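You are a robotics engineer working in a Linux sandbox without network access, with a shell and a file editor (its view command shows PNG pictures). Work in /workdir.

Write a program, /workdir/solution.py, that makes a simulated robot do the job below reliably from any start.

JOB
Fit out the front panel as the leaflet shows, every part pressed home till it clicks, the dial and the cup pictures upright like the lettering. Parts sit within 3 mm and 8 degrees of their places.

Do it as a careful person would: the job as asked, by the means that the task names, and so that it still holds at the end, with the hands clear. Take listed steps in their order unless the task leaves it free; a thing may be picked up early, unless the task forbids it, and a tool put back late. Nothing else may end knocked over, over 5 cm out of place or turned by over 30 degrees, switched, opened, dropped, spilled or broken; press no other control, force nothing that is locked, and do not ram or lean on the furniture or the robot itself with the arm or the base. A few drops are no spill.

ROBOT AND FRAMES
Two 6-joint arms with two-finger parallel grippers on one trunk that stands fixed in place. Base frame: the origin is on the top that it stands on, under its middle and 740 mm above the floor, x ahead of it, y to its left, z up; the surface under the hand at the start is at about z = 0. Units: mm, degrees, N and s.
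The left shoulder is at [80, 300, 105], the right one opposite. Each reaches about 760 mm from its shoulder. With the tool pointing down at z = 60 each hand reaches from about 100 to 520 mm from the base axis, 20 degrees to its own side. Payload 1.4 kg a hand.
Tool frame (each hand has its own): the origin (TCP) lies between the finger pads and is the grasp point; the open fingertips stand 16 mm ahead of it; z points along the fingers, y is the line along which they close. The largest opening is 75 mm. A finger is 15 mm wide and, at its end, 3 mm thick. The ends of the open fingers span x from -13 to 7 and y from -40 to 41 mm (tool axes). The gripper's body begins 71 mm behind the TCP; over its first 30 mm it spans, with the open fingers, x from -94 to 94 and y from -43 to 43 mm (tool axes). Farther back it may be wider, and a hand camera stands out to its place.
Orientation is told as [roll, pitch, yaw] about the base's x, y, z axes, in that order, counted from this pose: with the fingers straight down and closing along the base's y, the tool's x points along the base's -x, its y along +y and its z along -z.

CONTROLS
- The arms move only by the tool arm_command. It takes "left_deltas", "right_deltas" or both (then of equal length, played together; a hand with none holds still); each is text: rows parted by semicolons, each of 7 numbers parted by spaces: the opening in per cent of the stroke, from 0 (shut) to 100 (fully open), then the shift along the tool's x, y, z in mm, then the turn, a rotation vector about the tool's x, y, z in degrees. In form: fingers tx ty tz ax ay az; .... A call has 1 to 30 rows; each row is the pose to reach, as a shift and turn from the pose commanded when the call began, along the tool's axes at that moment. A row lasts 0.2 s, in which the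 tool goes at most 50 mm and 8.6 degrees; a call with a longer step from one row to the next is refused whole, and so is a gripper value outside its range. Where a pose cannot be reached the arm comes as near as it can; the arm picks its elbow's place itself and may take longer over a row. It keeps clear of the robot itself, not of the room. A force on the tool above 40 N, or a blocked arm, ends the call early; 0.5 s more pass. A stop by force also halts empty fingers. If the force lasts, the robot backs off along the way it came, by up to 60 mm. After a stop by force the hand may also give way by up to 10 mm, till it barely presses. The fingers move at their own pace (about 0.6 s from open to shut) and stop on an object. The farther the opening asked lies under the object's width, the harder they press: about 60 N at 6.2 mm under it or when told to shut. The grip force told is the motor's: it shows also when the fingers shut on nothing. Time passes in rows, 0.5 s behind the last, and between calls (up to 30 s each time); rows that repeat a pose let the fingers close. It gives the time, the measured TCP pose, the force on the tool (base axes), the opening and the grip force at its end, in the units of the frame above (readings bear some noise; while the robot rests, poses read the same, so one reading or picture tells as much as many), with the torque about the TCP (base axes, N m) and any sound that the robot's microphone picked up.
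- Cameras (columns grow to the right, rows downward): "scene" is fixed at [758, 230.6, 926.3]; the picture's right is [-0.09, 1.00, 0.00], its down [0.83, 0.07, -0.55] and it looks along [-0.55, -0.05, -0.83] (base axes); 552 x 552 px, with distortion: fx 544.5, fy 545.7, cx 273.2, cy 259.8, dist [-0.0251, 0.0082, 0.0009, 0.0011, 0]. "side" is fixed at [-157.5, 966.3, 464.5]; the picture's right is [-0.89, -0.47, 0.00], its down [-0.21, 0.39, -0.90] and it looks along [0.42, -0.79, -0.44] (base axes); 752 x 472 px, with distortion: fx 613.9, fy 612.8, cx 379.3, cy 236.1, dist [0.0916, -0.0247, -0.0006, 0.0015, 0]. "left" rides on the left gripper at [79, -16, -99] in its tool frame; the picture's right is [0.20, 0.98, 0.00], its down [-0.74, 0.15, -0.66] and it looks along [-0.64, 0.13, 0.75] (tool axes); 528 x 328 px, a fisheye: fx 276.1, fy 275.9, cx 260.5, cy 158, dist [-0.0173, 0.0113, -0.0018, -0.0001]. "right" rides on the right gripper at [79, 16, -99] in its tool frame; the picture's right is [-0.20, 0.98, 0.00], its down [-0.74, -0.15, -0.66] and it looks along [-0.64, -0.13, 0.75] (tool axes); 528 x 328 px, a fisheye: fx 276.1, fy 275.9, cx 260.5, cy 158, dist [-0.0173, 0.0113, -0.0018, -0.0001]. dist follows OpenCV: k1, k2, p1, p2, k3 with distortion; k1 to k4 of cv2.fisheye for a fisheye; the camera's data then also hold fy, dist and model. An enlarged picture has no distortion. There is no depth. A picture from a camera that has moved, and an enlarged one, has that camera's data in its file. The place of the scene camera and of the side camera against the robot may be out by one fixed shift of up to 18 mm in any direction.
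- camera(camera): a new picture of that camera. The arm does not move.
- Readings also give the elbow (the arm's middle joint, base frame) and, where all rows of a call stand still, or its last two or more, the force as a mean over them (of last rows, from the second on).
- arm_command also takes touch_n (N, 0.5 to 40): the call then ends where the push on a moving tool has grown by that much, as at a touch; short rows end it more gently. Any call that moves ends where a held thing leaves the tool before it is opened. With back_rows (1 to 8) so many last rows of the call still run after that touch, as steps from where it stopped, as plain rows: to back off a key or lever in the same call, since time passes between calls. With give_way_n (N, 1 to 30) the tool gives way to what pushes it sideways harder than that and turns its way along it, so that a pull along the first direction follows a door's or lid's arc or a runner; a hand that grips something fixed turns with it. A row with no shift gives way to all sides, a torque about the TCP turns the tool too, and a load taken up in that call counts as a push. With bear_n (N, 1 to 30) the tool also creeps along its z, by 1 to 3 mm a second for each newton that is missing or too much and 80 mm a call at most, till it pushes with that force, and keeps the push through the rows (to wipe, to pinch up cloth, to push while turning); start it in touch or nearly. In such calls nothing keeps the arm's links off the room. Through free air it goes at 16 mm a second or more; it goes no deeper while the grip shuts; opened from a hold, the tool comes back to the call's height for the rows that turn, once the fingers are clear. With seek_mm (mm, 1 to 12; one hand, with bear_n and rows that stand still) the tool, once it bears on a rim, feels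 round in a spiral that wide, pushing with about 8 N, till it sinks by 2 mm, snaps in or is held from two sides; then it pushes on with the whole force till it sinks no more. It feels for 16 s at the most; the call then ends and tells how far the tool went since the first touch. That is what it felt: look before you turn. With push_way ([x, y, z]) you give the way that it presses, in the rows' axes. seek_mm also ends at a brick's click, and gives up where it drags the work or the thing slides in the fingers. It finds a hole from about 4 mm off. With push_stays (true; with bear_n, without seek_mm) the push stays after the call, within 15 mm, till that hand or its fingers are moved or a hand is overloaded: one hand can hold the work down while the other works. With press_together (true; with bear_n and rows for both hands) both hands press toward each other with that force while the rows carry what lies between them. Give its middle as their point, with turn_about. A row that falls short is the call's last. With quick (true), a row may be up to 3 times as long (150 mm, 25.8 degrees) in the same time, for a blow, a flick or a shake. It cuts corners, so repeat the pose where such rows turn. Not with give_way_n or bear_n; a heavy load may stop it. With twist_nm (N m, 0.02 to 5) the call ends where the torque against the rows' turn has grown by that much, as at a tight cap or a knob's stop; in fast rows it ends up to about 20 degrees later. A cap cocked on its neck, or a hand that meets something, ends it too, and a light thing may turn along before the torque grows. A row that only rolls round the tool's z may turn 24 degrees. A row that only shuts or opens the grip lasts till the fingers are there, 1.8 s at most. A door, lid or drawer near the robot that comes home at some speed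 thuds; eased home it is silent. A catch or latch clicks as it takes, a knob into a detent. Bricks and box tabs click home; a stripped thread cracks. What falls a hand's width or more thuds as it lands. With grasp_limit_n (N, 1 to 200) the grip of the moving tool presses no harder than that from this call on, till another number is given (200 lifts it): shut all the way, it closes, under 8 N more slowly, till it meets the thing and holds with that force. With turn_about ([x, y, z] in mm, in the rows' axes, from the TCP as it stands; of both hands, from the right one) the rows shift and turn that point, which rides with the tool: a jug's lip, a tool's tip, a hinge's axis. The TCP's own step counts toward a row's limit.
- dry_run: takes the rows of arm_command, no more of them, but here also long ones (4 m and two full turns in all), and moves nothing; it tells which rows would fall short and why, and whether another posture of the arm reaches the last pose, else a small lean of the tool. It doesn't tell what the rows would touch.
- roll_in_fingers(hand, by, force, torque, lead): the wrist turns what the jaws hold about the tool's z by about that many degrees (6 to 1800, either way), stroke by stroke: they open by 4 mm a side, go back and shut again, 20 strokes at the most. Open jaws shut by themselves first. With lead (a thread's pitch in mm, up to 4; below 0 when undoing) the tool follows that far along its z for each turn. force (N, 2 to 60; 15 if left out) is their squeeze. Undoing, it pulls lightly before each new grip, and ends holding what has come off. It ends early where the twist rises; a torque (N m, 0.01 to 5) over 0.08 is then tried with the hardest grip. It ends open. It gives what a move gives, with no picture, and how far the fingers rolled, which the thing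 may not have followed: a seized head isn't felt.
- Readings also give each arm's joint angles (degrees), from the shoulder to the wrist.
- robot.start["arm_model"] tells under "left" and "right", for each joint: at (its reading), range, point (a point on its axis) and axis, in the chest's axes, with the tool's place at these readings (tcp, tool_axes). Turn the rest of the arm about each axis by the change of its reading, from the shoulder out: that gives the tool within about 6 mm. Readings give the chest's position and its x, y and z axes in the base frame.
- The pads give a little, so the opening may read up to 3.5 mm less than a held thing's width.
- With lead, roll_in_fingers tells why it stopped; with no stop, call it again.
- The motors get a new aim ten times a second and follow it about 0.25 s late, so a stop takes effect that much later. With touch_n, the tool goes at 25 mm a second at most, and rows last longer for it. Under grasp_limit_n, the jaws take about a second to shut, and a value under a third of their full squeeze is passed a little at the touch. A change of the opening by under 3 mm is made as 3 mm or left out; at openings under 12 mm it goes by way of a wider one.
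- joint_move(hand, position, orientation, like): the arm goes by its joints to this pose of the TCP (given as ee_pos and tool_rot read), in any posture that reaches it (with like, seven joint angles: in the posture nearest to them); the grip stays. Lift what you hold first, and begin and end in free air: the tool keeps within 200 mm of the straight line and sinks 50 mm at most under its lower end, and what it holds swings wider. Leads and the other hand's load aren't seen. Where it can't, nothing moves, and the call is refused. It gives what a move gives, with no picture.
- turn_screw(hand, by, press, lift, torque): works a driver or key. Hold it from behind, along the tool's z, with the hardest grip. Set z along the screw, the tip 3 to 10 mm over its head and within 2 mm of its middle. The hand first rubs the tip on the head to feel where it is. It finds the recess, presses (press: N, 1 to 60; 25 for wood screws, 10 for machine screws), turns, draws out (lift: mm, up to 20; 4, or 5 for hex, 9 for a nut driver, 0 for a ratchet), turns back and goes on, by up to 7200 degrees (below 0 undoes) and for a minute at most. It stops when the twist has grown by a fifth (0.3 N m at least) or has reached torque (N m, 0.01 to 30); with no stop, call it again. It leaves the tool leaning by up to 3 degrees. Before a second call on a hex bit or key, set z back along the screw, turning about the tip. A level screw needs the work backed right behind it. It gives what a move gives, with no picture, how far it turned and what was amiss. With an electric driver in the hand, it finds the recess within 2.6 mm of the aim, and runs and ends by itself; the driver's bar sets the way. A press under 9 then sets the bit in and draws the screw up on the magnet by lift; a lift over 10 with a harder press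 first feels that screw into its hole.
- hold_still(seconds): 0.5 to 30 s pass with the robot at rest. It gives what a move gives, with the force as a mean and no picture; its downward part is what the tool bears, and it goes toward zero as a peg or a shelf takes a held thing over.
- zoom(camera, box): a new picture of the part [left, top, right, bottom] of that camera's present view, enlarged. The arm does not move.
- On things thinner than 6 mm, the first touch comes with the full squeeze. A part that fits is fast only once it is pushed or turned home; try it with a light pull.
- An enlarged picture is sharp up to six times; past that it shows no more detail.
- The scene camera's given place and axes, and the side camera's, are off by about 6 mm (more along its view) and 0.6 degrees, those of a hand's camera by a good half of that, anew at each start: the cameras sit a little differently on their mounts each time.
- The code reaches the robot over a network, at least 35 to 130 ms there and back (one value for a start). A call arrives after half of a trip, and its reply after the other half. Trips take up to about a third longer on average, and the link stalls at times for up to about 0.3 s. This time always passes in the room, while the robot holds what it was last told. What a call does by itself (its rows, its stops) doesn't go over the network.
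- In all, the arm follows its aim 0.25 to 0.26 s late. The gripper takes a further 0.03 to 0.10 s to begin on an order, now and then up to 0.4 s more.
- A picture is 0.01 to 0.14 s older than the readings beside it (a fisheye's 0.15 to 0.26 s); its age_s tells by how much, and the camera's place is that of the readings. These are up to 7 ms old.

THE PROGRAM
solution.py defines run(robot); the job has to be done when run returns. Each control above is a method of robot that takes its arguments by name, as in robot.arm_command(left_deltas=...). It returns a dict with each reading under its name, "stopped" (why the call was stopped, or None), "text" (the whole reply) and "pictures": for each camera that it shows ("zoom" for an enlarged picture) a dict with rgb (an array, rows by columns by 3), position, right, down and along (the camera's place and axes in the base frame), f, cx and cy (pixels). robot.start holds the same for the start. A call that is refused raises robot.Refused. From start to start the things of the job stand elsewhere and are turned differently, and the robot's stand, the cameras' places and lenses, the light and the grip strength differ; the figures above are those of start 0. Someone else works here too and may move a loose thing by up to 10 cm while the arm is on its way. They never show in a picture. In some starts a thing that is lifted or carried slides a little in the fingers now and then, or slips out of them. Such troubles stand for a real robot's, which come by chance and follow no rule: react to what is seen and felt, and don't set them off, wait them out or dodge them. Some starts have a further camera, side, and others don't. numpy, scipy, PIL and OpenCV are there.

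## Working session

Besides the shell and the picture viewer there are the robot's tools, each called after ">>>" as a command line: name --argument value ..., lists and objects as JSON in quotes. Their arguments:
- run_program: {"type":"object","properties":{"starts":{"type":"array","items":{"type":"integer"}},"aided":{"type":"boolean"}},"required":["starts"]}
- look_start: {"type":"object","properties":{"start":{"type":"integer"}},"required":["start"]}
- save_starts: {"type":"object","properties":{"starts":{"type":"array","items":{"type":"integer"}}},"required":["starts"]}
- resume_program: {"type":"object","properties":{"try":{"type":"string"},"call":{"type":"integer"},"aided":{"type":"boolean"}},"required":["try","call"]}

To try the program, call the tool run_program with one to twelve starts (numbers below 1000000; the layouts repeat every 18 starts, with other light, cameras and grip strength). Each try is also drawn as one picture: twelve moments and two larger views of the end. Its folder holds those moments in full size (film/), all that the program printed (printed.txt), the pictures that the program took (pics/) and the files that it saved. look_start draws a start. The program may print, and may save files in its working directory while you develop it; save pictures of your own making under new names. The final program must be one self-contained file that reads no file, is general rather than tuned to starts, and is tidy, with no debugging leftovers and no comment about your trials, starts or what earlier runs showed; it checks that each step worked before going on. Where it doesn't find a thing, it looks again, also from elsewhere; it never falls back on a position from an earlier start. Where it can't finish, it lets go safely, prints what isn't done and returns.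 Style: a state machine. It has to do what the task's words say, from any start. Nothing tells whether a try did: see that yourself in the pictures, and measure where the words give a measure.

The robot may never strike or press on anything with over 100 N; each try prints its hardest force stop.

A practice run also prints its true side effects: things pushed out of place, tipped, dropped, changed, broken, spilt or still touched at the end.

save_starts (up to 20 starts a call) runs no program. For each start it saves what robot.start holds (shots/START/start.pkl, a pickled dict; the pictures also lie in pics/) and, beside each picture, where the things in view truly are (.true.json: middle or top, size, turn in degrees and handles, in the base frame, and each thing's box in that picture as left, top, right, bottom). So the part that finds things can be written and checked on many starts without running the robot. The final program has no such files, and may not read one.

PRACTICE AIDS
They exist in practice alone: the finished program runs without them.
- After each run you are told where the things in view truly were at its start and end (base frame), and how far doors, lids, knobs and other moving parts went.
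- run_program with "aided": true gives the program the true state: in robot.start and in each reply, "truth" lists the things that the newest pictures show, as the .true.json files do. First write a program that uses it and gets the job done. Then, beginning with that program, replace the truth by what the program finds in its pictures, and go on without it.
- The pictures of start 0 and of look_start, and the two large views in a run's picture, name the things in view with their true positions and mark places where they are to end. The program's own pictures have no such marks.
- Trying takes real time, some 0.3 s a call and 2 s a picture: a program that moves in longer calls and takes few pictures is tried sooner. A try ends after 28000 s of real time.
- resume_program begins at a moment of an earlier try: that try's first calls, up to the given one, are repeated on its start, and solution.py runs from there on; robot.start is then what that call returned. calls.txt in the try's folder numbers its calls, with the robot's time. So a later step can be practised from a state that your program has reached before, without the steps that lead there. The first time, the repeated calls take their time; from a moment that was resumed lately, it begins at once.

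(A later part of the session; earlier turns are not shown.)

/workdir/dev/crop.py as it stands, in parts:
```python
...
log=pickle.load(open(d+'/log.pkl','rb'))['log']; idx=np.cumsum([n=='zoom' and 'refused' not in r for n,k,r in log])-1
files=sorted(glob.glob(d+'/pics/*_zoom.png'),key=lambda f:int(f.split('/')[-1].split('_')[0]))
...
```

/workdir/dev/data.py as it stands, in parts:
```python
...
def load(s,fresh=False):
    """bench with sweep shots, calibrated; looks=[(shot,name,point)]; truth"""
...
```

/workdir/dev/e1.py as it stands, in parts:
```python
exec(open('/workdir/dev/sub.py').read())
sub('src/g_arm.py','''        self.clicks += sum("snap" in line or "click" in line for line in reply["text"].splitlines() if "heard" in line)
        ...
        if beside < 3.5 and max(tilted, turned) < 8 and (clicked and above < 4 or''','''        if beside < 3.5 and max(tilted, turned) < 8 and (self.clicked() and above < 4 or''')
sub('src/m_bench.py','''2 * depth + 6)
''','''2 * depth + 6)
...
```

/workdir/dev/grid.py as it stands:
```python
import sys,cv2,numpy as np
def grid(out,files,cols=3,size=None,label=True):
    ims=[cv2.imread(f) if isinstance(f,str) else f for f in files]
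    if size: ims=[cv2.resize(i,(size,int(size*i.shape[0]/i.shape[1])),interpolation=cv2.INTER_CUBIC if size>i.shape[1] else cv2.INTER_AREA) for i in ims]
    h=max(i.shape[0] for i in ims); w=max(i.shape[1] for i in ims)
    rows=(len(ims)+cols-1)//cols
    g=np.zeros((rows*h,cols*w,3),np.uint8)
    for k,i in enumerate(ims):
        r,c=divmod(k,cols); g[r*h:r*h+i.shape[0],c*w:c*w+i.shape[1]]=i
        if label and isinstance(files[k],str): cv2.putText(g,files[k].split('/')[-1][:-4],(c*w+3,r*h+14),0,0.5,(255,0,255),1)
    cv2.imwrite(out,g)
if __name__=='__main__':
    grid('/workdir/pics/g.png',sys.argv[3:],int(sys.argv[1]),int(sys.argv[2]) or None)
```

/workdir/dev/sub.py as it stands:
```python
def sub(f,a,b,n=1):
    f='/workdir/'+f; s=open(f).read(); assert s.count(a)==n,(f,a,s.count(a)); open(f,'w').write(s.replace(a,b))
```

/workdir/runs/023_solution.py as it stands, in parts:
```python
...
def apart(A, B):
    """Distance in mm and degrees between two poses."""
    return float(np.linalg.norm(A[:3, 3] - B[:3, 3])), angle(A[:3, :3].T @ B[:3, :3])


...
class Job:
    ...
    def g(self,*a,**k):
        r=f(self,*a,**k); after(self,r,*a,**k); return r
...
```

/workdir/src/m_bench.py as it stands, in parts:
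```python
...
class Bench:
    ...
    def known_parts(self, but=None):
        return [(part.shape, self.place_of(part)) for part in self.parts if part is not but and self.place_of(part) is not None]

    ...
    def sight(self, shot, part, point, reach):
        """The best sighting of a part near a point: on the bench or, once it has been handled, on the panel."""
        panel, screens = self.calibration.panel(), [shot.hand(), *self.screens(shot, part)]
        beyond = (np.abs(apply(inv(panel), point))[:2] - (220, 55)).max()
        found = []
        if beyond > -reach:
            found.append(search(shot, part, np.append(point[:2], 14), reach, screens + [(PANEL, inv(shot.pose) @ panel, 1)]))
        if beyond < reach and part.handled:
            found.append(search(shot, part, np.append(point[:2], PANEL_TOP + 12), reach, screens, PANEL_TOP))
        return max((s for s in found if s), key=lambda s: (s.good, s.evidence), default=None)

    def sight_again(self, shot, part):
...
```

```bash
cd /workdir; dev/lg 023_start43 "." 563 960 | grep -v "settle\|height\|press\|measure" | cut -c1-150 | head -120
```

```text
680 sight rocker [132. -8. 14.] s0.13 a0.37 q0.04 sh1.0 [137.7 -11.9 15.9] up [1. -0. 0.1] flat False v135
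682 sight rocker [158. -18. 14.] s0.08 a0.36 q0.03 sh1.0 [136.5 -14. 20.1] up [0.1 1. 0.1] flat False v136
792 sight rocker [-36. -60. 14.] s0.87 a0.96 q0.74 sh1.0 [-41.3 -75. 16. ] up [1. -0.2 0.1] flat False v137
792 == approach rocker right t 1423.40
792 pick right tilt 43.35 y 0.17 [-37.6 -88.5 24.7] open 43.00
794 again [-37.2 -74.5 14.9] moved [4.1 0.4 -1.1 0. -0.2 0.8] v138
794 pick right tilt 43.30 y 0.16 [-33.3 -88. 23.6] open 43.00
794 == grasp rocker right t 1434.80
802 hold True s0.53 a0.90 q0.33 sh0.9 w 29.20 off [0.4 0. 0.1 0.1 -1.1 -0. ] at [-7.7 0. 18. ] v139
802 == carry rocker right t 1447.80
802 plan stop tilt 33.35 [276. -237.8 24.1] rel 0.00
803 == look_down rocker right t 1452.20
804 hold True s0.66 a0.86 q0.43 sh0.9 w 29.20 off [-0.5 0. -0.6 0.2 -8.2 -0. ] at [-8.6 0. 17.3] v140
804 bare True
804 == set_down rocker right t 1452.20
810 == seek rocker right t 1461.50
812 sight rocker [277. -221.4 15.3] s0.78 a0.91 q0.63 sh1.0 [279.5 -228. 12.5] up [1. -0. 0.1] flat True v141
812 == approach rocker right t 1463.80
812 pick left tilt 42.18 y -0.00 [279.9 -216.6 22.7] open 49.00
817 again [277.5 -226. 15.6] moved [-1.9 2. 3.1 -0.9 0.8 -0.2] v142
817 pick left tilt 43.08 y -0.01 [278.1 -214.5 25.7] open 49.00
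817 == grasp rocker left t 1487.50
827 hold True s0.88 a0.86 q0.65 sh1.0 w 34.20 off [0.2 0.1 0.4 -0.1 0.3 0.3] at [-0.4 0.1 16.7] v143
827 == carry rocker left t 1504.50
827 plan stop tilt 34.11 [443.3 231.9 31.6] rel 0.00
828 == look_down rocker left t 1509.90
829 hold True s0.89 a0.87 q0.67 sh1.0 w 34.20 off [0.2 0.1 0.4 -0.1 0.3 0.3] at [-0.3 0.1 16.7] v144
829 bare True
829 == set_down rocker left t 1509.90
837 == seek rocker left t 1523.30
839 sight rocker [451.6 240. 19.7] s0.99 a0.87 q0.76 sh1.0 [449.7 240. 17.8] up [0. 0. 1.] flat True v145
839 == approach rocker left t 1524.90
839 pick left tilt 0.24 y 0.00 [451.6 239.1 34.3] open 41.00
841 again [447.7 238.9 16. ] moved [-2. -1. -1.8 -0.2 0.5 -0.1] v146
841 pick left tilt 0.68 y -0.01 [449.7 238.1 32.5] open 41.00
841 == grasp rocker left t 1529.60
851 hold True s0.89 a0.86 q0.67 sh1.0 w 25.80 off [1.3 0.1 1. -0.6 0.6 0.1] at [6.3 0.1 18.9] v147
851 == carry rocker left t 1546.10
851 plan seat tilt 0.68 [375.1 350.1 49.4] rel 2.28
852 == align rocker left t 1548.60
869 == insert rocker left t 1575.00
883 == check rocker left t 1598.40
884 seated s0.87 a0.91 q0.69 sh0.9 [0.1 1.6 0.2 0. ] [0. 0.1 1.6] clicks 0 v154
893 ## heard: snap
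896 == check rocker left t 1618.90
897 seated s0.88 a0.90 q0.70 sh0.9 [0.3 0.6 0.2 1.5] [0.2 0.3 0.6] clicks 1 v157
897 == next_part rocker left t 1618.90
897 == approach steam knob left t 1618.90
897 pick left tilt 8.49 y 0.02 [535.2 393.3 23.8] open 58.50
899 sight steam knob [535. 392.8 13.6] s0.87 a0.75 q0.49 sh0.5 [535. 393.4 13.2] up [-0. -0. 1.] flat True v158
899 again [535. 393.4 13.2] moved [0. 0.7 -0.4 0.9 0.7 -121.1] v159
899 pick left tilt 3.75 y 0.03 [533.4 391.3 23. ] open 61.00
901 again None v160
901 == seek steam knob left t 1629.10
903 sight steam knob [535. 393.4 13.2] s0.75 a0.78 q0.48 sh0.9 [534.8 396. 13.7] up [-0. -0. 1.] flat True v161
903 == approach steam knob left t 1630.90
903 pick left tilt 3.99 y -0.03 [532.7 397.7 23.5] open 61.00
906 sight steam knob [534.8 396. 13.7] s0.98 a0.86 q0.58 sh0.6 [535.2 393.8 12.9] up [0. 0. 1.] flat True v162
906 again [535.2 393.8 12.9] moved [0.5 -2.2 -0.8 0.1 -0.1 -2.4] v163
906 pick left tilt 4.02 y -0.04 [532.9 395.1 22.7] open 61.00
906 == grasp steam knob left t 1640.20
916 hold True s0.80 a0.88 q0.62 sh1.0 w 41.00 off [0.5 0.1 0.1 -0.4 -0.2 -0.1] at [2.1 0.1 11.2] v164
916 == carry steam knob left t 1657.30
916 plan seat tilt 4.19 [209.4 61.3 65. ] rel 0.00
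917 == recover steam knob left t 1659.90
919 == seek steam knob left t 1661.90
921 sight steam knob [528.2 323.5 84.7] s0.06 a0.17 q0.01 sh1.0 [545. 351.8 25.2] up [1. 0. 0.] flat False v165
922 sight steam knob [528.2 323.5 84.7] s0.90 a0.68 q0.52 sh0.9 [571.6 370.8 11.1] up [-0.1 0. 1. ] flat False v166
924 sight steam knob [571.6 370.8 11.1] s0.78 a0.74 q0.50 sh1.0 [570.9 367.4 10.8] up [-0. 0. 1.] flat True v167
924 == approach steam knob left t 1667.40
924 pick left tilt 19.90 y 0.00 [569.4 367.7 20.9] open 56.00
926 sight steam knob [570.9 367.4 10.8] s0.65 a0.72 q0.41 sh0.9 [569.8 368.3 13.7] up [0. -0. 1.] flat True v168
926 again [569.8 368.3 13.7] moved [-1.1 0.9 2.9 -0.2 -0.4 -0.7] v169
926 pick left tilt 20.29 y 0.00 [568.3 368.6 23.8] open 56.00
926 == grasp steam knob left t 1673.10
935 hold True s0.77 a0.79 q0.53 sh1.0 w 40.60 off [1.7 0.1 0.2 -0.1 -0.6 0. ] at [4.9 0.1 11.1] v170
935 == carry steam knob left t 1687.70
935 plan seat tilt 19.36 [211.4 61.6 66.1] rel 0.00
936 == align steam knob left t 1693.10
947 == insert steam knob left t 1709.10
951 ## heard: snap
956 == check steam knob left t 1724.20
957 seated s0.73 a0.76 q0.49 sh1.0 [0.2 0.6 1. 0. ] [-0. 0.2 0.6] clicks 1 v175
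957 == next_part steam knob left t 1724.20
957 == approach water knob left t 1724.20
957 pick left tilt 4.11 y -0.00 [534.6 390.9 21.1] open 56.00
959 sight water knob [534.8 393.6 11.3] s0.00 a0.01 q0.00 sh0.7 [512.3 368.3 25.1] up [1. -0. 0.] flat False v176
959 again None v177
959 == seek water knob left t 1729.60
```

```bash
cd /workdir; python3 dev/grid.py 4 300 runs/023_start43/v12[6-9].jpg runs/023_start43/v13[0-3].jpg
```

```text
(no output)
```

View /workdir/pics/g.png

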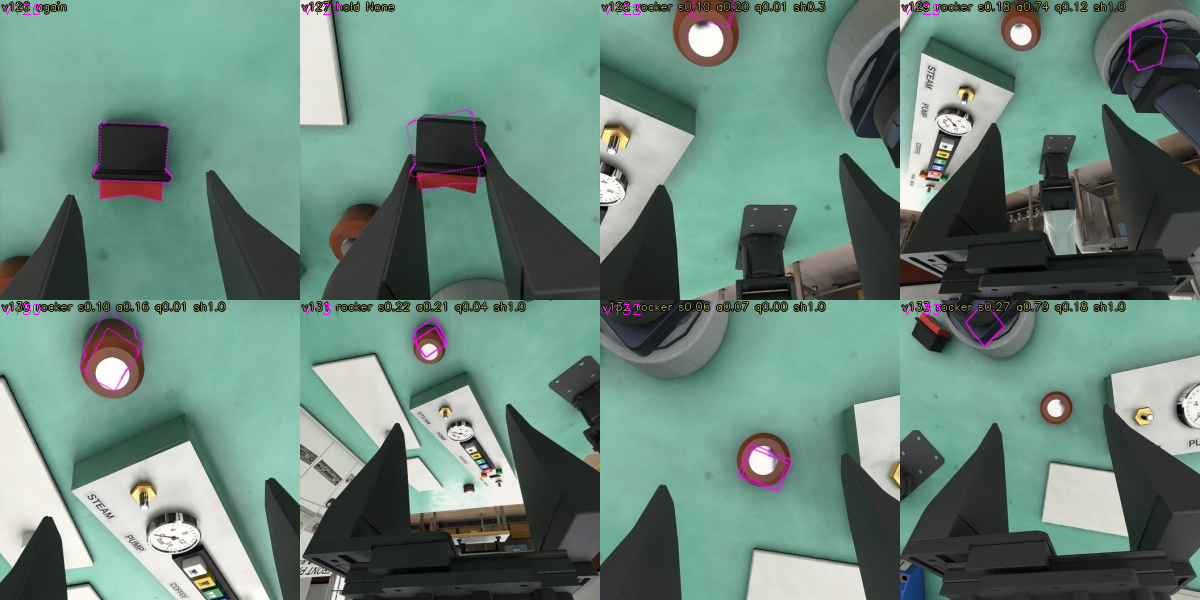

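```bash
cd /workdir; dev/lg 023_start43 "knob" 0 124 | cut -c1-150; dev/lg 023_start43 "." 959 1100 | grep -v "settle\|height\|press\|measure" | cut -c1-150 | head -20; cat src/k_survey.py
```

```text
78 sight water knob [508. 382. 14.] s0.77 a0.76 q0.50 sh1.0 [534.8 393.6 11.3] up [-0. 0. 1.] flat True v1
78 sight steam knob [508. 382. 14.] s0.90 a0.75 q0.52 sh0.9 [535. 392.8 13.6] up [-0. -0. 1.] flat False v2
959 sight water knob [534.8 393.6 11.3] s0.00 a0.01 q0.00 sh0.7 [512.3 368.3 25.1] up [1. -0. 0.] flat False v176
959 again None v177
959 == seek water knob left t 1729.60
961 sight water knob [534.8 393.6 11.3] s0.00 a0.01 q0.00 sh0.9 [562.1 363.7 25.1] up [1. 0. 0.] flat False v178
962 sight water knob [534.8 393.6 11.3] s0.00 a0.00 q0.00 sh0.0 [591.2 299.2 25.1] up [1. 0. -0.] flat False v179
964 sight water knob [534.8 393.6 11.3] s0.07 a0.01 q0.00 sh0.9 [544.1 346.1 23.8] up [0.4 0.1 0.9] flat False v180
965 sight water knob [534.8 393.6 11.3] s0.00 a0.00 q0.00 sh0.0 [700.9 67. 25.1] up [1. -0. 0.] flat False v181
967 sight water knob [534.8 393.6 11.3] s0.00 a0.01 q0.00 sh1.0 [493.6 386.5 25.2] up [1. -0. 0.] flat False v182
968 sight water knob [534.8 393.6 11.3] s0.00 a0.00 q0.00 sh0.0 [674.6 575.7 25.2] up [1. -0. 0.] flat False v183
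1085 sight water knob [126. -6. 14.] s0.72 a0.95 q0.61 sh1.0 [140.6 -14.6 15. ] up [-0. 0. 1.] flat True v184
1085 == approach water knob left t 1944.20
1085 pick left tilt 0.36 y 0.00 [142.6 -15.1 25. ] open 56.00
1087 again [140.3 -14. 15.3] moved [-0.3 0.6 0.3 -0.3 0.1 -0.5] v185
1087 pick left tilt 0.46 y -0.00 [142.4 -14. 25.3] open 56.00
1087 == grasp water knob left t 1947.20
1094 hold True s0.57 a0.92 q0.46 sh1.0 w 41.00 off [0.3 0.3 -0.9 0.6 1.3 0.1] at [1.4 0.3 8.7] v186
1094 == carry water knob left t 1958.10
1094 plan seat tilt 1.44 [395.2 394.8 62.7] rel 0.00
1095 == align water knob left t 1963.10
# --------------------------------------------------------------------------- the bench from above
class Overhead:
    """How well each tone shows at height z, on cells of the bench, as a mean over pictures; steep views count most."""
    CELL = 2
    SIZE = (Terrain.SIZE[0] // CELL, Terrain.SIZE[1] // CELL)

    def __init__(self, shots, z, tones, hidden=()):
        self.weight, self.maps = np.zeros(self.SIZE, np.float32), {t: np.zeros(self.SIZE, np.float32) for t in tones}
        cells = np.array([[0, self.CELL, Terrain.CORNER[0]], [self.CELL, 0, Terrain.CORNER[1]], [0, 0, z], [0, 0, 1.0]])
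        for shot in shots:
            back = inv(shot.pose)
            rays = shot.coarse_rays()
            steep = np.maximum(0, -(rays @ back[:3, 2]) / np.linalg.norm(rays, axis=2))
            clear = ~shot.covered([shot.hand(2)] + [(shape, back @ T, 3) for shape, T in hidden]) & (steep > 0.3)
            weight = cv2.resize((clear * steep ** 5 * (250 / shot.pose[2, 3]) ** 2).astype(np.float32), (shot.w, shot.h), interpolation=cv2.INTER_NEAREST)
            weight = cv2.erode(weight, np.ones((3, 3)), borderValue=0)
            H = np.array([[shot.f[0], 0, shot.c[0]], [0, shot.f[1], shot.c[1]], [0, 0, 1]]) @ back[:3] @ cells
            weight, rgb = (cv2.warpPerspective(x, H, self.SIZE[::-1], flags=cv2.INTER_LINEAR | cv2.WARP_INVERSE_MAP) for x in (weight, shot.blurred(1)))
            weight *= H[2, 0] * np.arange(self.SIZE[1]) + (H[2, 1] * np.arange(self.SIZE[0]) + H[2, 2])[:, None] > 0
            seen = weight > 0
            features = colour_features(rgb[seen])
            self.weight += weight
            for tone in tones:
                self.maps[tone][seen] += weight[seen] * likeness(features, tone)
        self.seen = self.weight > 0
        for tone in tones:
            self.maps[tone] /= np.maximum(self.weight, 1e-9)

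    def __getitem__(self, tone):
        return self.maps[tone]

    @classmethod
    def place(cls, i, j):
        return Terrain.CORNER + np.array([i, j], float) * cls.CELL

    @classmethod
    def distance(cls, point):
        i, j = np.indices(cls.SIZE) * cls.CELL
        return np.hypot(i + Terrain.CORNER[0] - point[0], j + Terrain.CORNER[1] - point[1])

    def signed(self, tone):
        """Up to 1 where the tone shows, down to -1 where something else does, 0 where nothing is seen."""
        return np.clip(self.maps[tone] * 3 - 1, -1, 1) * self.seen

    def best_places(self, patches, yaws):
        """For each yaw the best score, x and y of a pattern. Each patch is a map, the weight of its mean, and a rectangle."""
        span = np.arange(-70, 71) * 2.0 * self.CELL
        maps = {id(m): cv2.resize(m.astype(np.float32), None, fx=0.5, fy=0.5, interpolation=cv2.INTER_AREA) for m, *_ in patches}
        found = []
        for yaw in yaws:
            c, s = math.cos(math.radians(yaw)), math.sin(math.radians(yaw))
            x, y = span[:, None] * c + span * s, span * c - span[:, None] * s
            kernels = dict.fromkeys(maps, 0.0)
            for m, weight, (x0, x1, y0, y1) in patches:
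                inside = np.clip(np.minimum(np.minimum(x - x0, x1 - x), np.minimum(y - y0, y1 - y)) / (2 * self.CELL) + 0.5, 0, 1)
                kernels[id(m)] += weight * inside / inside.sum()
            score = sum(cv2.filter2D(maps[k], -1, kernels[k].astype(np.float32), borderType=cv2.BORDER_CONSTANT) for k in maps)
            i, j = np.unravel_index(score.argmax(), score.shape)
            found.append((float(score[i, j]), *self.place(2 * i + 0.5, 2 * j + 0.5), yaw))
        return sorted(found, reverse=True)


def guess_panel(shots, hidden):
    """Score, x, y and yaw of the likeliest place of the panel: a steel plate with a black bezel and a round hole."""
    top = Overhead(shots, PANEL_TOP + 3, ["mat", "black", "steel"], hidden)
    mat, black, steel = top.signed("mat"), top["black"], top.signed("steel")
    return top.best_places([(black, 2.0, (-87, 77, -18, 18)), (black, -1.0, (-87, 77, 26, 50)), (black, -1.0, (-87, 77, -50, -26)),
                            (steel, 0.4, (-215, 215, 28, 52)), (steel, 0.4, (-215, 215, -52, -28)),
                            (steel, -0.3, (-143, -107, -18, 18)), (steel, 0.2, (107, 128, -12, 12)), (steel, 0.1, (-172, -153, -18, 18)),
                            (mat, 0.15, (-220, 220, 60, 80)), (mat, 0.15, (-220, 220, -80, -60)),
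                            (mat, 0.1, (226, 246, -55, 55)), (mat, 0.1, (-246, -226, -55, 55))], range(0, 360, 4))[0]


def guess_leaflet(shots, hidden, panel):
    """The pose of the leaflet, whose foot runs about along the panel; None where it isn't in sight."""
    ground = Overhead(shots, 0, ["mat", "white"], hidden)
    mat, paper = ground.signed("mat"), ground.signed("white")
    back = panel[:2, 1] * np.sign(panel[:2, 1] @ panel[:2, 3])
    score, x, y, yaw = ground.best_places(
        [(paper, 1.0, (-205, 205, 4, 40)), (paper, 1.0, (-205, 205, 40, 160)), (np.maximum(mat, 0), -8.0, (-205, 205, 4, 160)),
         (mat, 0.7, (-210, 210, -10, 0)), (mat, 0.15, (214, 238, -8, 12)), (mat, 0.15, (-238, -214, -8, 12))],
        math.degrees(math.atan2(-back[0], back[1])) + np.arange(-39, 40, 1.5))[0]
    return pose(rot((0, 0, yaw)), (x, y, 0)) if score > 1.2 else None


def opened(mask, mm):
    """What remains of a mask of cells when all that is narrower than mm is taken off."""
    core = cv2.distanceTransform(mask.astype(np.uint8), cv2.DIST_L2, 5) * Overhead.CELL > mm / 2
    return mask & (cv2.distanceTransform((~core).astype(np.uint8), cv2.DIST_L2, 5) * Overhead.CELL <= mm / 2 + 4)


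def smooth(cells, mm):
    return cv2.GaussianBlur(cells.astype(np.float32), (0, 0), mm / Overhead.CELL)


class Ground:
    """The bench without the known things: bare mat, flat white boards, and clutter.

    Clutter may be the taller the wider it is, except near the arms' bases, where the hands have passed over it.
    """

    def __init__(self, shots, hidden, bases):
        low, high = Overhead(shots, 0, ["mat", "white"], hidden), Overhead(shots, BOARD_TOP, ["white"], hidden)
        near = tuple(ndimage.distance_transform_edt(~low.seen, return_distances=False, return_indices=True))
        self.mat = low["mat"][near] > 0.35
        white = (np.minimum(low["white"], np.where(high.seen, high["white"], 1))[near] > 0.4) & ~self.mat
        self.board = white & ~opened(white, 150)
        self.clutter = opened(low.seen & ~self.mat & ~self.board, 56)
        depth = cv2.distanceTransform((self.clutter | ~low.seen & self.clutter[near]).astype(np.uint8), cv2.DIST_L2, 5) * Overhead.CELL
        tallest = np.clip(2 * (np.min([Overhead.distance(base) for base in bases], 0) - 360), 62, 400)
        heights = np.where(depth > 0, np.clip(2 * depth, 62, tallest), BOARD_TOP * opened(self.board, 14)).astype(np.float32)
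        self.heights = cv2.resize(heights, Terrain.SIZE[::-1], interpolation=cv2.INTER_NEAREST)
        self.mat &= low.seen


class Spot:
    """A patch of colour that may be a part."""

    def __init__(self, cue, point, strength):
        self.cue, self.point, self.strength = cue, point, strength


def find_spots(shots, hidden, ground, centre):
    """Small patches of the parts' colours, of white on the mat, and of dark on the boards.

    Those count for less that lie far from the centre or have anything but mat and board around them.
    """
    colours = ["yellow", "green", "blue", "red", "orange", "brown", "black"]
    low, high = Overhead(shots, 14, colours + ["white", "mat"], hidden), Overhead(shots, 26, ["white", "dark"], hidden)
    wide_white = cv2.dilate(opened(smooth(low["white"], 4) > 0.5, 64).astype(np.uint8), np.ones((7, 7)))
    cues = {tone: (low[tone] * (0.4 if tone == "black" else 1.0), 14) for tone in colours}
    cues["white"] = (low["white"] * (1 - wide_white), 14)
    cues["dark"] = (high["dark"] * np.clip(smooth(high["white"], 9) * 4 - 1.2, 0, 1) * 2, 26)
    odd = smooth(low.seen & ~ground.mat & ~ground.board, 30)
    fitting = np.clip((680 - Overhead.distance(centre)) / 250, 0, 1) * np.clip(1.6 - 3 * odd, 0, 1) * ~ground.clutter
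    spots = []
    for cue, (cells, z) in cues.items():
        strength = (smooth(cells, 5) - 2.0 * smooth(cells, 35)) * fitting
        for i, j in zip(*np.nonzero((strength > 0.06) & (strength == cv2.dilate(strength, np.ones((15, 15)))))):
            spots.append(Spot(cue, np.append(Overhead.place(i, j), z), float(strength[i, j])))
    return sorted(spots, key=lambda s: -s.strength)
```

```bash
cd /workdir; python3 - <<'E'
exec(open('dev/sub.py').read())
sub('src/m_bench.py','''        return max((s for s in found if s), key=lambda s: (s.good, s.evidence), default=None)
''','''        found = [s for s in found if s and all(apart(s.pose, T)[0] > 12 for _, T in self.known_parts(part))]
        return max(found, key=lambda s: (s.good, s.evidence), default=None)
''')
E
sleep 560; cat cache/collect.log
```

```text
All parts are fitted.
023_start34 98 456
Not fitted: orange lens, green lens, rocker, steam knob, water knob
023_start51 80 858
All parts are fitted.
023_start35 115 555
All parts are fitted.
023_start44 107 650
All parts are fitted.
023_start43 159 1119
All parts are fitted.
023_start48 98 510
All parts are fitted.
022_start24 96 475
All parts are fitted.
022_start26 123 671
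All parts are fitted.
022_start25 142 923
```

```bash
cd /workdir; cat src/j_plan.py src/i_terrain.py
```

```text
# --------------------------------------------------------------------------- planning
LIFT = 35.0
PICK_SPARE, SEAT_SPARE = 14.0, 6.0
REGRIP_COST = 14.0


def shortfall(value, enough, scale):
    return (np.maximum(0.0, enough - value) / scale) ** 2


def tilt_of(T):
    return np.degrees(np.arccos(np.clip(-T[..., 2, 2], -1, 1)))


def alike(hands, other):
    return np.einsum("...ij,ij", hands[..., :3, :3], other[:3, :3]) > 2.93


def joint_room(arm, T):
    q = arm.real.ik(T)
    return q, arm.kin.slack(q - arm.errors[:6])


def strain(arm, terrain, T, widths, spare, rise=0.0, lift=LIFT):
    """The cost of having the hand at each pose, or rise mm over it, with the lift above it; and how far it could sink from there."""
    shape = T.shape[:-2]
    T, widths = T.reshape(-1, 4, 4), np.broadcast_to(widths, shape).ravel()
    cost, gap = np.full(len(T), np.inf), np.zeros(len(T))
    k = np.nonzero((T[:, 2, 2] < -0.45) & (np.abs(T[:, 2, 1]) < 0.55))[0]
    (q, room), (above, room_above) = joint_room(arm, T[k]), joint_room(arm, raised(T[k], lift))
    room = np.minimum(room, room_above + 1)
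    k, q, above, room = (x[room > 3] for x in (k, q, above, room))
    if len(k):
        wide = np.minimum(OPEN, widths[k] + spare)
        tips, walls, body = hand_gaps(arm, terrain, q, widths[k], wide)
        own = np.minimum(body_gap(arm, q, wide), body_gap(arm, above, wide))
        fair = (shortfall(room, 14, 4) + shortfall(body + rise, 16, 5) + 4 * (walls + rise < 0) + shortfall(tips + rise, 3, 2)
                + shortfall(own, 22, 4) + (tilt_of(T[k]) / 25) ** 2 + (T[k, 2, 1] / 0.17) ** 2)
        cost[k], gap[k] = np.where((tips + rise > 0.3) & (body + rise > 2) & (own > 0), fair, np.inf), np.minimum(tips, body - 3)
    return cost.reshape(shape), gap.reshape(shape)


class Planner:
    """Chooses grips, and where a part is put down between two grips, so that it ends on its seat at the least cost.

    tried: the arms and poses of the hand with which it has been at its seat before; each such try makes the like cost more.
    KNACKS are ways to take a part in a tight place, each with its cost: the hand rolled, held higher, or opened less.
    """
    KNACKS = sorted(((roll / 8) ** 2 + rise ** 2 / 2 + (PICK_SPARE - spare) * 0.8, roll, rise, spare)
                    for roll in (0, -15, 15, -30, 30) for rise in (0, 2, 4) for spare in (PICK_SPARE, 7))

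    def __init__(self, part, seat, terrains, spots, tried):
        self.part, self.seat, self.terrains, self.spots, self.tried = part, seat, terrains, spots, tried
        self.onward = {arm: self.seat_costs(arm, part.grips, part.widths)[0].min(0) for arm in terrains}
        self.stops = self.stop_values = None

    def seat_costs(self, arm, grips, widths):
        """By the part's spin and by grip: the cost of seating it, and the height over the seat at which it is let go."""
        T = (self.seat @ self.part.turns)[:, None] @ grips
        cost, gap = strain(arm, self.terrains[arm], T, widths, SEAT_SPARE, self.part.loose, self.part.entry + 22)
        eye = (T @ arm.mount)[..., :3, 3] - self.seat[:3, 3]
        cost += shortfall(eye[..., 2], 85, 35) + 60 * self.part.pictured * (eye[..., 2] < 0.47 * np.linalg.norm(eye, axis=-1))
        cost += sum(4 * alike(T, hand) for other, hand in self.tried if other is arm)
        return cost + 2.0 * (gap < 1) + 0.5 * (tilt_of(T) / 25) ** 2, np.clip(1.5 - gap, 0, self.part.loose)

    def pick_costs(self, arm, poses):
        """By pose, spin and grip: the cost of taking the part up."""
        T = (poses[:, None] @ self.part.turns)[:, :, None] @ self.part.grips
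        return strain(arm, self.terrains[arm], T, self.part.widths, PICK_SPARE)[0] + self.part.awkward

    def put_costs(self, arm, grips, widths):
        """By stop, spin and grip: the cost of putting the part down, and the hand's pose. It may be let go a little tilted."""
        rests = (self.stops[:, None] @ self.part.turns)[:, :, None]
        T = rests @ grips
        pitch = np.degrees(np.arctan2(T[..., 2, 0], -T[..., 2, 2]))
        eased = np.round(np.sign(pitch) * np.clip(np.abs(pitch) - 34, 0, self.part.drop_tilt) / 5) * 5
        for a in np.unique(eased[eased != 0]):
            T[eased == a] = T[eased == a] @ shift(2, 0, 14) @ turn(0, -a, 0) @ shift(-2, 0, -14)
            T[eased == a, 2, 3] += self.part.shape.radius * 0.01 * abs(a)
        return strain(arm, self.terrains[arm], T, widths, PICK_SPARE)[0] + 0.3 * np.abs(eased), T

    def allow_regrips(self):
        """Adds the ways that lead by the free spots of the bench; tells whether these are new."""
        if self.stops is not None or not len(self.spots):
            return False
        part = self.part
        self.stops = np.array([part.resting(up, yaw, spot) for spot in self.spots for up in part.rests
                               for yaw in range(0, 360, 360 if len(part.pinches) * len(part.spins) > 12 and abs(up[2]) > 0.99 and not part.pictured else 30)])
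        picks = {arm: self.pick_costs(arm, self.stops).min(1) for arm in self.terrains}
        puts = {arm: self.put_costs(arm, part.grips, part.widths)[0].min(1) for arm in self.terrains}
        for _ in range(4):
            self.stop_values = REGRIP_COST + np.min([(picks[arm] + self.onward[arm]).min(1) for arm in self.terrains], 0)
            for arm in self.terrains:
                self.onward[arm] = np.minimum(self.onward[arm], (puts[arm] + self.stop_values[:, None]).min(0))
        return True

    def pick(self, T, shunned=(), hand=None):
        """The arm, the hand's pose and its opening for taking the part up from pose T; None if there is no way.

        Poses like the shunned ones cost more, and those like the given pose of the hand less.
        """
        best = self._pick(T, self.KNACKS[:1], shunned, hand)
        if best[0] > 10:
            best = self._pick(T, self.KNACKS, shunned, hand)
        if best[0] > REGRIP_COST + 6 and self.allow_regrips():
            best = self._pick(T, self.KNACKS, shunned, hand)
        return best[1]

    def _pick(self, T, knacks, shunned, hand):
        best, plain = (np.inf, None), (T @ self.part.turns)[:, None] @ self.part.grips
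        for extra, roll, rise, spare in knacks:
            if extra >= best[0]:
                break
            hands, widths = raised(plain @ turn(0, 0, roll), rise), self.part.widths + abs(roll) / 6
            for arm, terrain in self.terrains.items():
                cost = strain(arm, terrain, hands, widths, spare)[0] + self.onward[arm] + self.part.awkward + extra
                cost += sum(12 * alike(hands, failed) for other, failed in shunned if other is arm) - (0 if hand is None else 3 * alike(hands, hand))
                s, g = np.unravel_index(cost.argmin(), cost.shape)
                best = min(best, (cost[s, g], (arm, hands[s, g], min(OPEN, widths[g] + spare))), key=lambda x: x[0])
        return best

    def carry(self, arm, grip, width, may_seat=True):
        """For a part that is held: ("seat", the hand's pose, the height of letting go), ("stop", the hand's pose, 0) or None."""
        cost, release = (x[:, 0] for x in self.seat_costs(arm, grip[None], width))
        cost, s = cost + (0 if may_seat else np.inf), cost.argmin()
        if cost[s] > REGRIP_COST + 8:
            self.allow_regrips()
        if self.stops is not None:
            put, hands = self.put_costs(arm, grip[None], width)
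            total = put[..., 0] + np.minimum(self.stop_values, 500)[:, None] + np.linalg.norm(self.stops[:, :3, 3] - arm.tool()[:3, 3], axis=1)[:, None] / 300
            k = np.unravel_index(total.argmin(), total.shape)
            if total[k] < cost[s]:
                return "stop", hands[k][0], 0.0
        return ("seat", self.seat @ self.part.turns[s] @ grip, float(release[s])) if np.isfinite(cost[s]) else None


PRESS_POSES = np.array([pose(rot((0, 0, yaw)) @ TOOL_DOWN @ rot((lean, tilt, 0))) @ shift(*-FINGERTIP)
                        for yaw in range(0, 360, 10) for tilt in range(-36, 37, 6) for lean in (-15, 0, 15)])


def pressing_pose(arm, terrain, point):
    """The cost and the pose of the best way to press on a point with the shut fingers."""
    T = shift(*point) @ PRESS_POSES
    cost = strain(arm, terrain, T, 0.0, 2.0)[0] + (tilt_of(T) / 12) ** 2 + np.linalg.norm(T[:, :3, :3] - arm.tool()[:3, :3], axis=(1, 2)) / 2
    return float(cost.min()), T[cost.argmin()]


VIEW_POSES = np.array([pose(rot((0, 0, yaw)) @ TOOL_DOWN @ rot((0, tilt, 0))) @ shift(-5, 0, -back)
                       for yaw in range(0, 360, 15) for tilt in range(-45, 31, 15) for back in (65, 100, 150, 220)])


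def viewpoint(arm, terrain, point, facing=None, used=()):
    """The cost and the pose of the best view of a point, toward a face of it if given, and away from the eyes already used."""
    T = shift(*point) @ VIEW_POSES
    q, room = joint_room(arm, T)
    T, q, room = T[room > 4], q[room > 4], room[room > 4]
    if not len(T):
        return np.inf, None
    tips, _, body = hand_gaps(arm, terrain, q, OPEN, OPEN)
    clear = np.minimum.reduce([tips, body, body_gap(arm, q, OPEN)])
    sight = (T @ arm.mount)[:, :3, 3] - point
    far = np.linalg.norm(sight, axis=1)
    way = sight / far[:, None]
    line = point + way[:, None] * np.arange(30, 150, 8.0)[:, None]
    cost = (shortfall(room, 10, 4) + shortfall(clear, 40, 8) + ((far - 180) / 50) ** 2 + np.abs(q - arm.q).max(1) / 90
            + 20 * (line[..., 2] < terrain.height(line, 5)).any(1) + 1e4 * (clear < 15))
    cost += shortfall(way[:, 2], 0.85, 0.12) if facing is None else shortfall(way @ facing, 0.75, 0.1) + shortfall(way[:, 2], 0.6, 0.1)
    for eye in used:
        cost += shortfall(np.linalg.norm(way - unit(eye - point), axis=1), 0.6, 0.15)
    return float(cost.min()), T[cost.argmin()]


def tucked(azimuth, roll=0.0):
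    return np.array([azimuth, -14.0, 92.0, 92.0, 0.0, roll])


def route(arm, terrain, goal, load=None):
    """Angles to pass on the way to the goal angles, well clear of everything; None if there is no such way.
    load: the middle, in the tool's frame, of a part that is held."""
    def lifted(q, dz):
        up = arm.angles_for(raised(arm.tool(q), dz))
        return [up] if dz and arm.kin.slack(up) > 1 else []

    def cost(way):
        corners = [arm.q] + way + [goal]
        q = np.vstack([np.linspace(a, b, 2 + int((np.abs(b - a) / [2, 2, 2, 4, 4, 6]).max())) for a, b in zip(corners, corners[1:])]) + bent
        T, wide = arm.real.fk(q), max(arm.width, arm.opening)
        _, walls, body = hand_gaps(arm, terrain, q, arm.width, wide)
        gaps = [walls, body, body_gap(arm, q, wide), terrain.ball_gap(apply_each(T, (0, 0, 5)), 10) + 5]
        gap = np.min(gaps + ([] if load is None else [terrain.ball_gap(apply_each(T, load), 20)]), 0)
        travel = np.concatenate([[0], np.cumsum(np.linalg.norm(np.diff(T[:, :3, 3], axis=0), axis=1))])

        def wanted(clearance, enough):
            return np.minimum(enough, np.minimum(clearance[0] + 0.3 * travel, clearance[-1] + 0.3 * (travel[-1] - travel)))
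        if (gap < np.minimum(wanted(gap, 22) - 12, 6)).any():
            return np.inf
        return len(q) / 10 + travel[-1] / 150 + shortfall(gap, wanted(gap, 22), 3).max() + shortfall(T[:, 2, 3], wanted(T[:, 2, 3], 80), 12).max()
    middle = (arm.q + goal) / 2
    bent = arm.true_angles(middle) - middle
    ways = [lifted(arm.q, a) + lifted(goal, b) for a, b in ((0, 0), (30, 0), (0, 30), (30, 30), (60, 30), (30, 60), (70, 70))]
    ways += [lifted(arm.q, a) + via + lifted(goal, a) for a in (0, 35) for via in (
        [tucked(middle[0], middle[5])], [tucked(arm.q[0], arm.q[5]), tucked(goal[0], goal[5])], [tucked(arm.q[0], goal[5]), tucked(goal[0], goal[5])],
        [tucked(arm.q[0], arm.q[5]), tucked(goal[0], arm.q[5]), tucked(goal[0], goal[5])])]
    best, chance = min(((cost(way), way) for way in ways), key=lambda x: x[0]), np.random.default_rng(0)
    for k in range(400):
        if best[0] < 25 + k / 4:
            break
        vias = [arm.q + (goal - arm.q) * share * chance.uniform(0.5, 1.3, 6) + chance.normal([0, -12, 0, 0, 0, 0], [20, 10, 18, 18, 15, 15])
                for share in ((0.5,), (0.15, 0.85))[k % 2]]
        if all(arm.kin.slack(via) > 3 for via in vias):
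            way = lifted(arm.q, chance.choice([0, 25])) + vias + lifted(goal, chance.choice([0, 25]))
            best = min(best, (cost(way), way), key=lambda x: x[0])
    return best[1] + [goal] if np.isfinite(best[0]) else None
# --------------------------------------------------------------------------- what stands on the bench
class Terrain:
    """The height of everything on the bench, on a grid of millimetres."""
    CORNER, SIZE = np.array([-300, -800]), (1200, 1600)

    def __init__(self, heights=None):
        self.heights = np.zeros(self.SIZE, np.float32) if heights is None else heights.copy()
        self._widened, self._rolled = {}, {}

    def stack(self, pts, height):
        """Raises the ground under the hull of these points to that height."""
        hull = cv2.convexHull((np.asarray(pts)[:, 1::-1] - self.CORNER[::-1]).astype(np.float32))[:, 0]
        low = np.clip(hull.min(0).astype(int) - 1, 0, self.SIZE[::-1])
        patch = self.heights[low[1]:max(0, int(hull[:, 1].max()) + 2), low[0]:max(0, int(hull[:, 0].max()) + 2)]
        if patch.size:
            mask = cv2.fillConvexPoly(np.zeros(patch.shape, np.uint8), np.round((hull - low) * 16).astype(np.int32), 1, shift=4)
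            np.maximum(patch, np.float32(height), out=patch, where=mask > 0)

    def add(self, shape, T):
        for solid in shape.solids:
            pts = apply(T, solid.verts)
            self.stack(pts, pts[:, 2].max() + (3 if solid.tone == TONE_NAMES.index("chrome") else 0))

    def _lookup(self, grid, cell, pts):
        i, j = (np.clip(((pts[..., k] - self.CORNER[k] + 0.5) / cell).astype(np.int32), 0, grid.shape[k] - 1) for k in (0, 1))
        return grid[i, j]

    def height(self, pts, margin=0):
        """The greatest height within margin mm of each point."""
        if margin not in self._widened:
            self._widened[margin] = cv2.dilate(self.heights, cv2.getStructuringElement(cv2.MORPH_ELLIPSE, (2 * margin + 1,) * 2))
        return self._lookup(self._widened[margin], 1, np.asarray(pts, float))

    def ball_gap(self, pts, radius):
        """How far balls around these points could sink."""
        if radius not in self._rolled:
            coarse = cv2.dilate(self.heights, np.ones((4, 4), np.uint8), anchor=(0, 0))[::4, ::4]
            span = np.arange(-(radius // 4), radius // 4 + 1) * 4.0
            under = radius ** 2 - span[:, None] ** 2 - span ** 2
            self._rolled[radius] = ndimage.grey_dilation(coarse, footprint=under >= 0, structure=np.sqrt(np.maximum(under, 0)))
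        return pts[..., 2] - self._lookup(self._rolled[radius], 4, pts)


FINGER_EDGE = np.array([(7, 16), (1.5, 16), (-4, 16), (-9.5, 10.6), (-15, 5.3), (-26, -4.5), (-37, -14), (-48, -23), (-59, -32), (-70, -41), (-81, -49),
                        (8, 8), (8.5, 0), (8.5, -12), (9, -30), (9, -50)])


def on_hand(T, x, y, z):
    """For a stack of the tool's poses: the points that have these coordinates in it."""
    return T[:, None, :3, 3] + sum(np.asarray(v, float)[..., None] * T[:, None, :3, k] for k, v in enumerate((x, y, z)))


def on_links(joints, axes):
    """Middles of balls that cover the wrist's motor, the wrist and the forearm."""
    forearm = joints[:, 2:3] + (joints[:, 3:4] - joints[:, 2:3]) * np.array([1.0, 0.8, 0.55, 0.3])[:, None]
    return np.concatenate([joints[:, 4:5] - 66 * axes[:, 4:5], joints[:, 4:5], forearm], 1)


def hand_gaps(arm, terrain, q, shut, wide):
    """For a stack of true angles, with the fingers anywhere from shut to wide apart: how far the hand could sink
    till the fingers touch, till they come within 5 mm of a wall, and till the rest of the hand or the arm touches."""
    T, joints, axes = arm.real.chain(q)
    shut, wide = (np.broadcast_to(w, len(T))[:, None] / 2 for w in (shut, wide))
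    x, z = FINGER_EDGE.T
    inner, outer = np.interp(z, [-50, -12, 16], [2.7, 0.7, 0]), np.interp(z, [-50, -12, 16], [22, 6.3, 2.3])
    fingers = on_hand(T, np.tile(x, 4), np.hstack([shut + inner, wide + outer, -shut - inner, -wide - outer]), np.tile(z, 4))
    rails = on_hand(T, [-85, -55, -28, -1] * 3, (wide + 18) * np.repeat([1, -1, 0], 4), [-56, -64, -72, -72] * 3)
    rest = np.hstack([terrain.ball_gap(np.hstack([rails, on_hand(T, [-85, 45], [0, -12 * arm.side], [-109])]), 10),
                      terrain.ball_gap(on_hand(T, [87], [-18 * arm.side], [-109]), 20), terrain.ball_gap(on_links(joints, axes), 40)])
    return (fingers[..., 2] - terrain.height(fingers, 1)).min(1), (fingers[..., 2] - terrain.height(fingers, 5)).min(1), rest.min(1)


def from_segment(pts, a, b):
    share = ((pts - a) * (b - a)).sum(-1, keepdims=True) / ((b - a) ** 2).sum(-1, keepdims=True)
    return np.linalg.norm(pts - a - np.clip(share, 0, 1) * (b - a), axis=-1)


def from_block(*excess):
    """The distance to a box or cylinder, from how far the points lie beyond each of its faces."""
    return np.sqrt(sum(np.maximum(e, 0) ** 2 for e in excess)) + np.minimum(functools.reduce(np.maximum, excess), 0)


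def body_gap(arm, q, wide):
    """For a stack of true angles: the room between the arm and the robot's mast, foot and upper arm, or where it was stopped."""
    gap, wide = np.full(len(q), 99.0), np.broadcast_to(wide, len(q))[:, None] / 2
    for stop in arm.barred:
        gap = np.fmin(gap, 3.5 * np.abs(q - arm.true_angles(stop)).max(1) - 20)
    for kin, angles in ((arm.real, q), (arm.kin, q - arm.errors[:6])):
        T, joints, axes = kin.chain(angles)
        k = (np.hypot(*(T[:, :2, 3] - kin.base[:2]).T) < 290) | (np.hypot(*T[:, :2, 3].T) < 260) | (q[:, 0] * arm.side < -70)
        T, joints, axes = T[k], joints[k], axes[k]
        pts = np.hstack([on_hand(T, [-83, -40, 3, 1, -10, -45, -3], side * (wide[k] + [24, 19, 19, 1, 4, 10, 10]), [-65, -74, -74, 11, -12, -42, -42])
                         for side in (1, -1)] + [on_hand(T, [89, 53, -79], np.array([-18, -4, 0]) * arm.side, [-113, -106, -90]), on_links(joints, axes)])
        radius, z, foot = np.hypot(pts[..., 0], pts[..., 1]), pts[..., 2], np.abs(pts - kin.base)
        room = np.minimum.reduce([from_segment(pts, np.array([11.0, 0, 50]), np.array([-165.0, 0, 550])) - 29,
                                  from_block(radius - 60, z - 53), from_block(radius - 38, z - 103),
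                                  from_block(foot[..., 0] - 44, foot[..., 1] - 108, z - 64), np.linalg.norm(pts - joints[:, 1:2], axis=2) - 53])
        room[:, :19] = np.minimum(room[:, :19], from_segment(pts[:, :19], joints[:, 1:2], joints[:, 2:3]) - 44)
        gap[k] = np.minimum(gap[k], (room - ([9, 3, 3, 1, 4, 7, 7] * 2 + [7, 3, 14, 30, 35, 40, 45, 45, 45])).min(1))
    return gap
```

```bash
cd /workdir; grep -n "seated" runs/023_start44/debug.txt | awk '{print $1,$NF}' | tr '\n' ' '; ls runs/023_start44/film
```

```text
62:158 v37 90:187 v44 122:223 v52 156:383 v61 184:411 v68 211:440 v74 256:496 v86 265:507 v89 292:535 v96 301:546 v99 328:576 v106 337:589 v109 365:618 v116 398:649 v124 00_0s.png
01_33s.png
02_86s.png
03_141s.png
04_198s.png
05_282s.png
06_389s.png
07_539s.png
08_744s.png
09_871s.png
10_1025s.png
11_1152s.png
```

View /workdir/runs/023_start44/film.png

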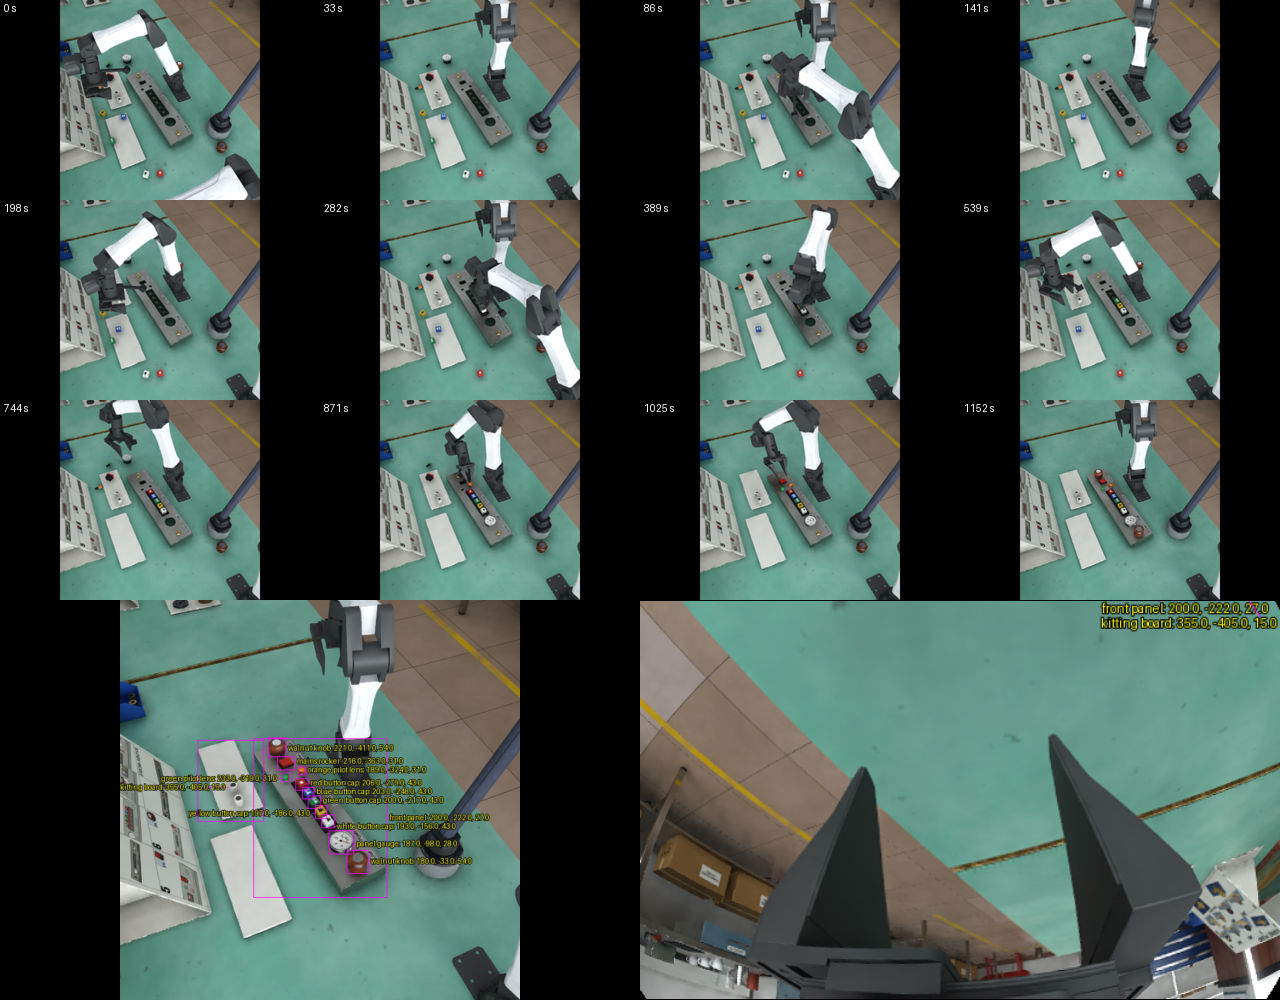

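```bash
cd /workdir; cat dev/crop.py | head -20; python3 - <<'E'
import cv2,glob,pickle,numpy as np
def z(run,call):
    L=pickle.load(open(f'runs/{run}/log.pkl','rb'))['log']; files=sorted(glob.glob(f'runs/{run}/pics/*_zoom.png'),key=lambda f:int(f.split('/')[-1].split('_')[0]))
    k=sum(n=='zoom' and 'refused' not in r for n,_,r in L[:call])-1
    return cv2.imread(files[k])
ims=[z('023_start44',411),z('023_start34',258),z('023_start44',589),z('023_start43',897)]
print([i.shape for i in ims])
cv2.imwrite('pics/g.png',np.vstack([np.hstack([cv2.resize(i[60:-100,80:-80],(520,520),interpolation=cv2.INTER_CUBIC) for i in ims[k:k+2]]) for k in (0,2)]))
E
```

```text
# crop.py RUN SIZE CALL... : middle crops of raw zoom pictures (call = number in debug.txt), around the part
import sys,glob,pickle,cv2,numpy as np
run,half=sys.argv[1],int(sys.argv[2]); d='/workdir/runs/'+run
log=pickle.load(open(d+'/log.pkl','rb'))['log']; idx=np.cumsum([n=='zoom' and 'refused' not in r for n,k,r in log])-1
files=sorted(glob.glob(d+'/pics/*_zoom.png'),key=lambda f:int(f.split('/')[-1].split('_')[0]))
ims=[]
for a in sys.argv[3:]:
    n=int(a); im=cv2.imread(files[idx[n-1]]); h=im.shape[0]//2
    c=cv2.resize(im[h-half:h+half,h-half:h+half],(380,380),interpolation=cv2.INTER_CUBIC); cv2.putText(c,a,(3,18),0,.6,(0,255,255),2); ims.append(c)
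while len(ims)%4 and len(ims)>4: ims.append(ims[0]*0)
cv2.imwrite('/workdir/pics/g.png',np.vstack([np.hstack(ims[i:i+4]) for i in range(0,len(ims),4)]))
[(528, 528, 3), (528, 528, 3), (528, 528, 3), (528, 528, 3)]
```

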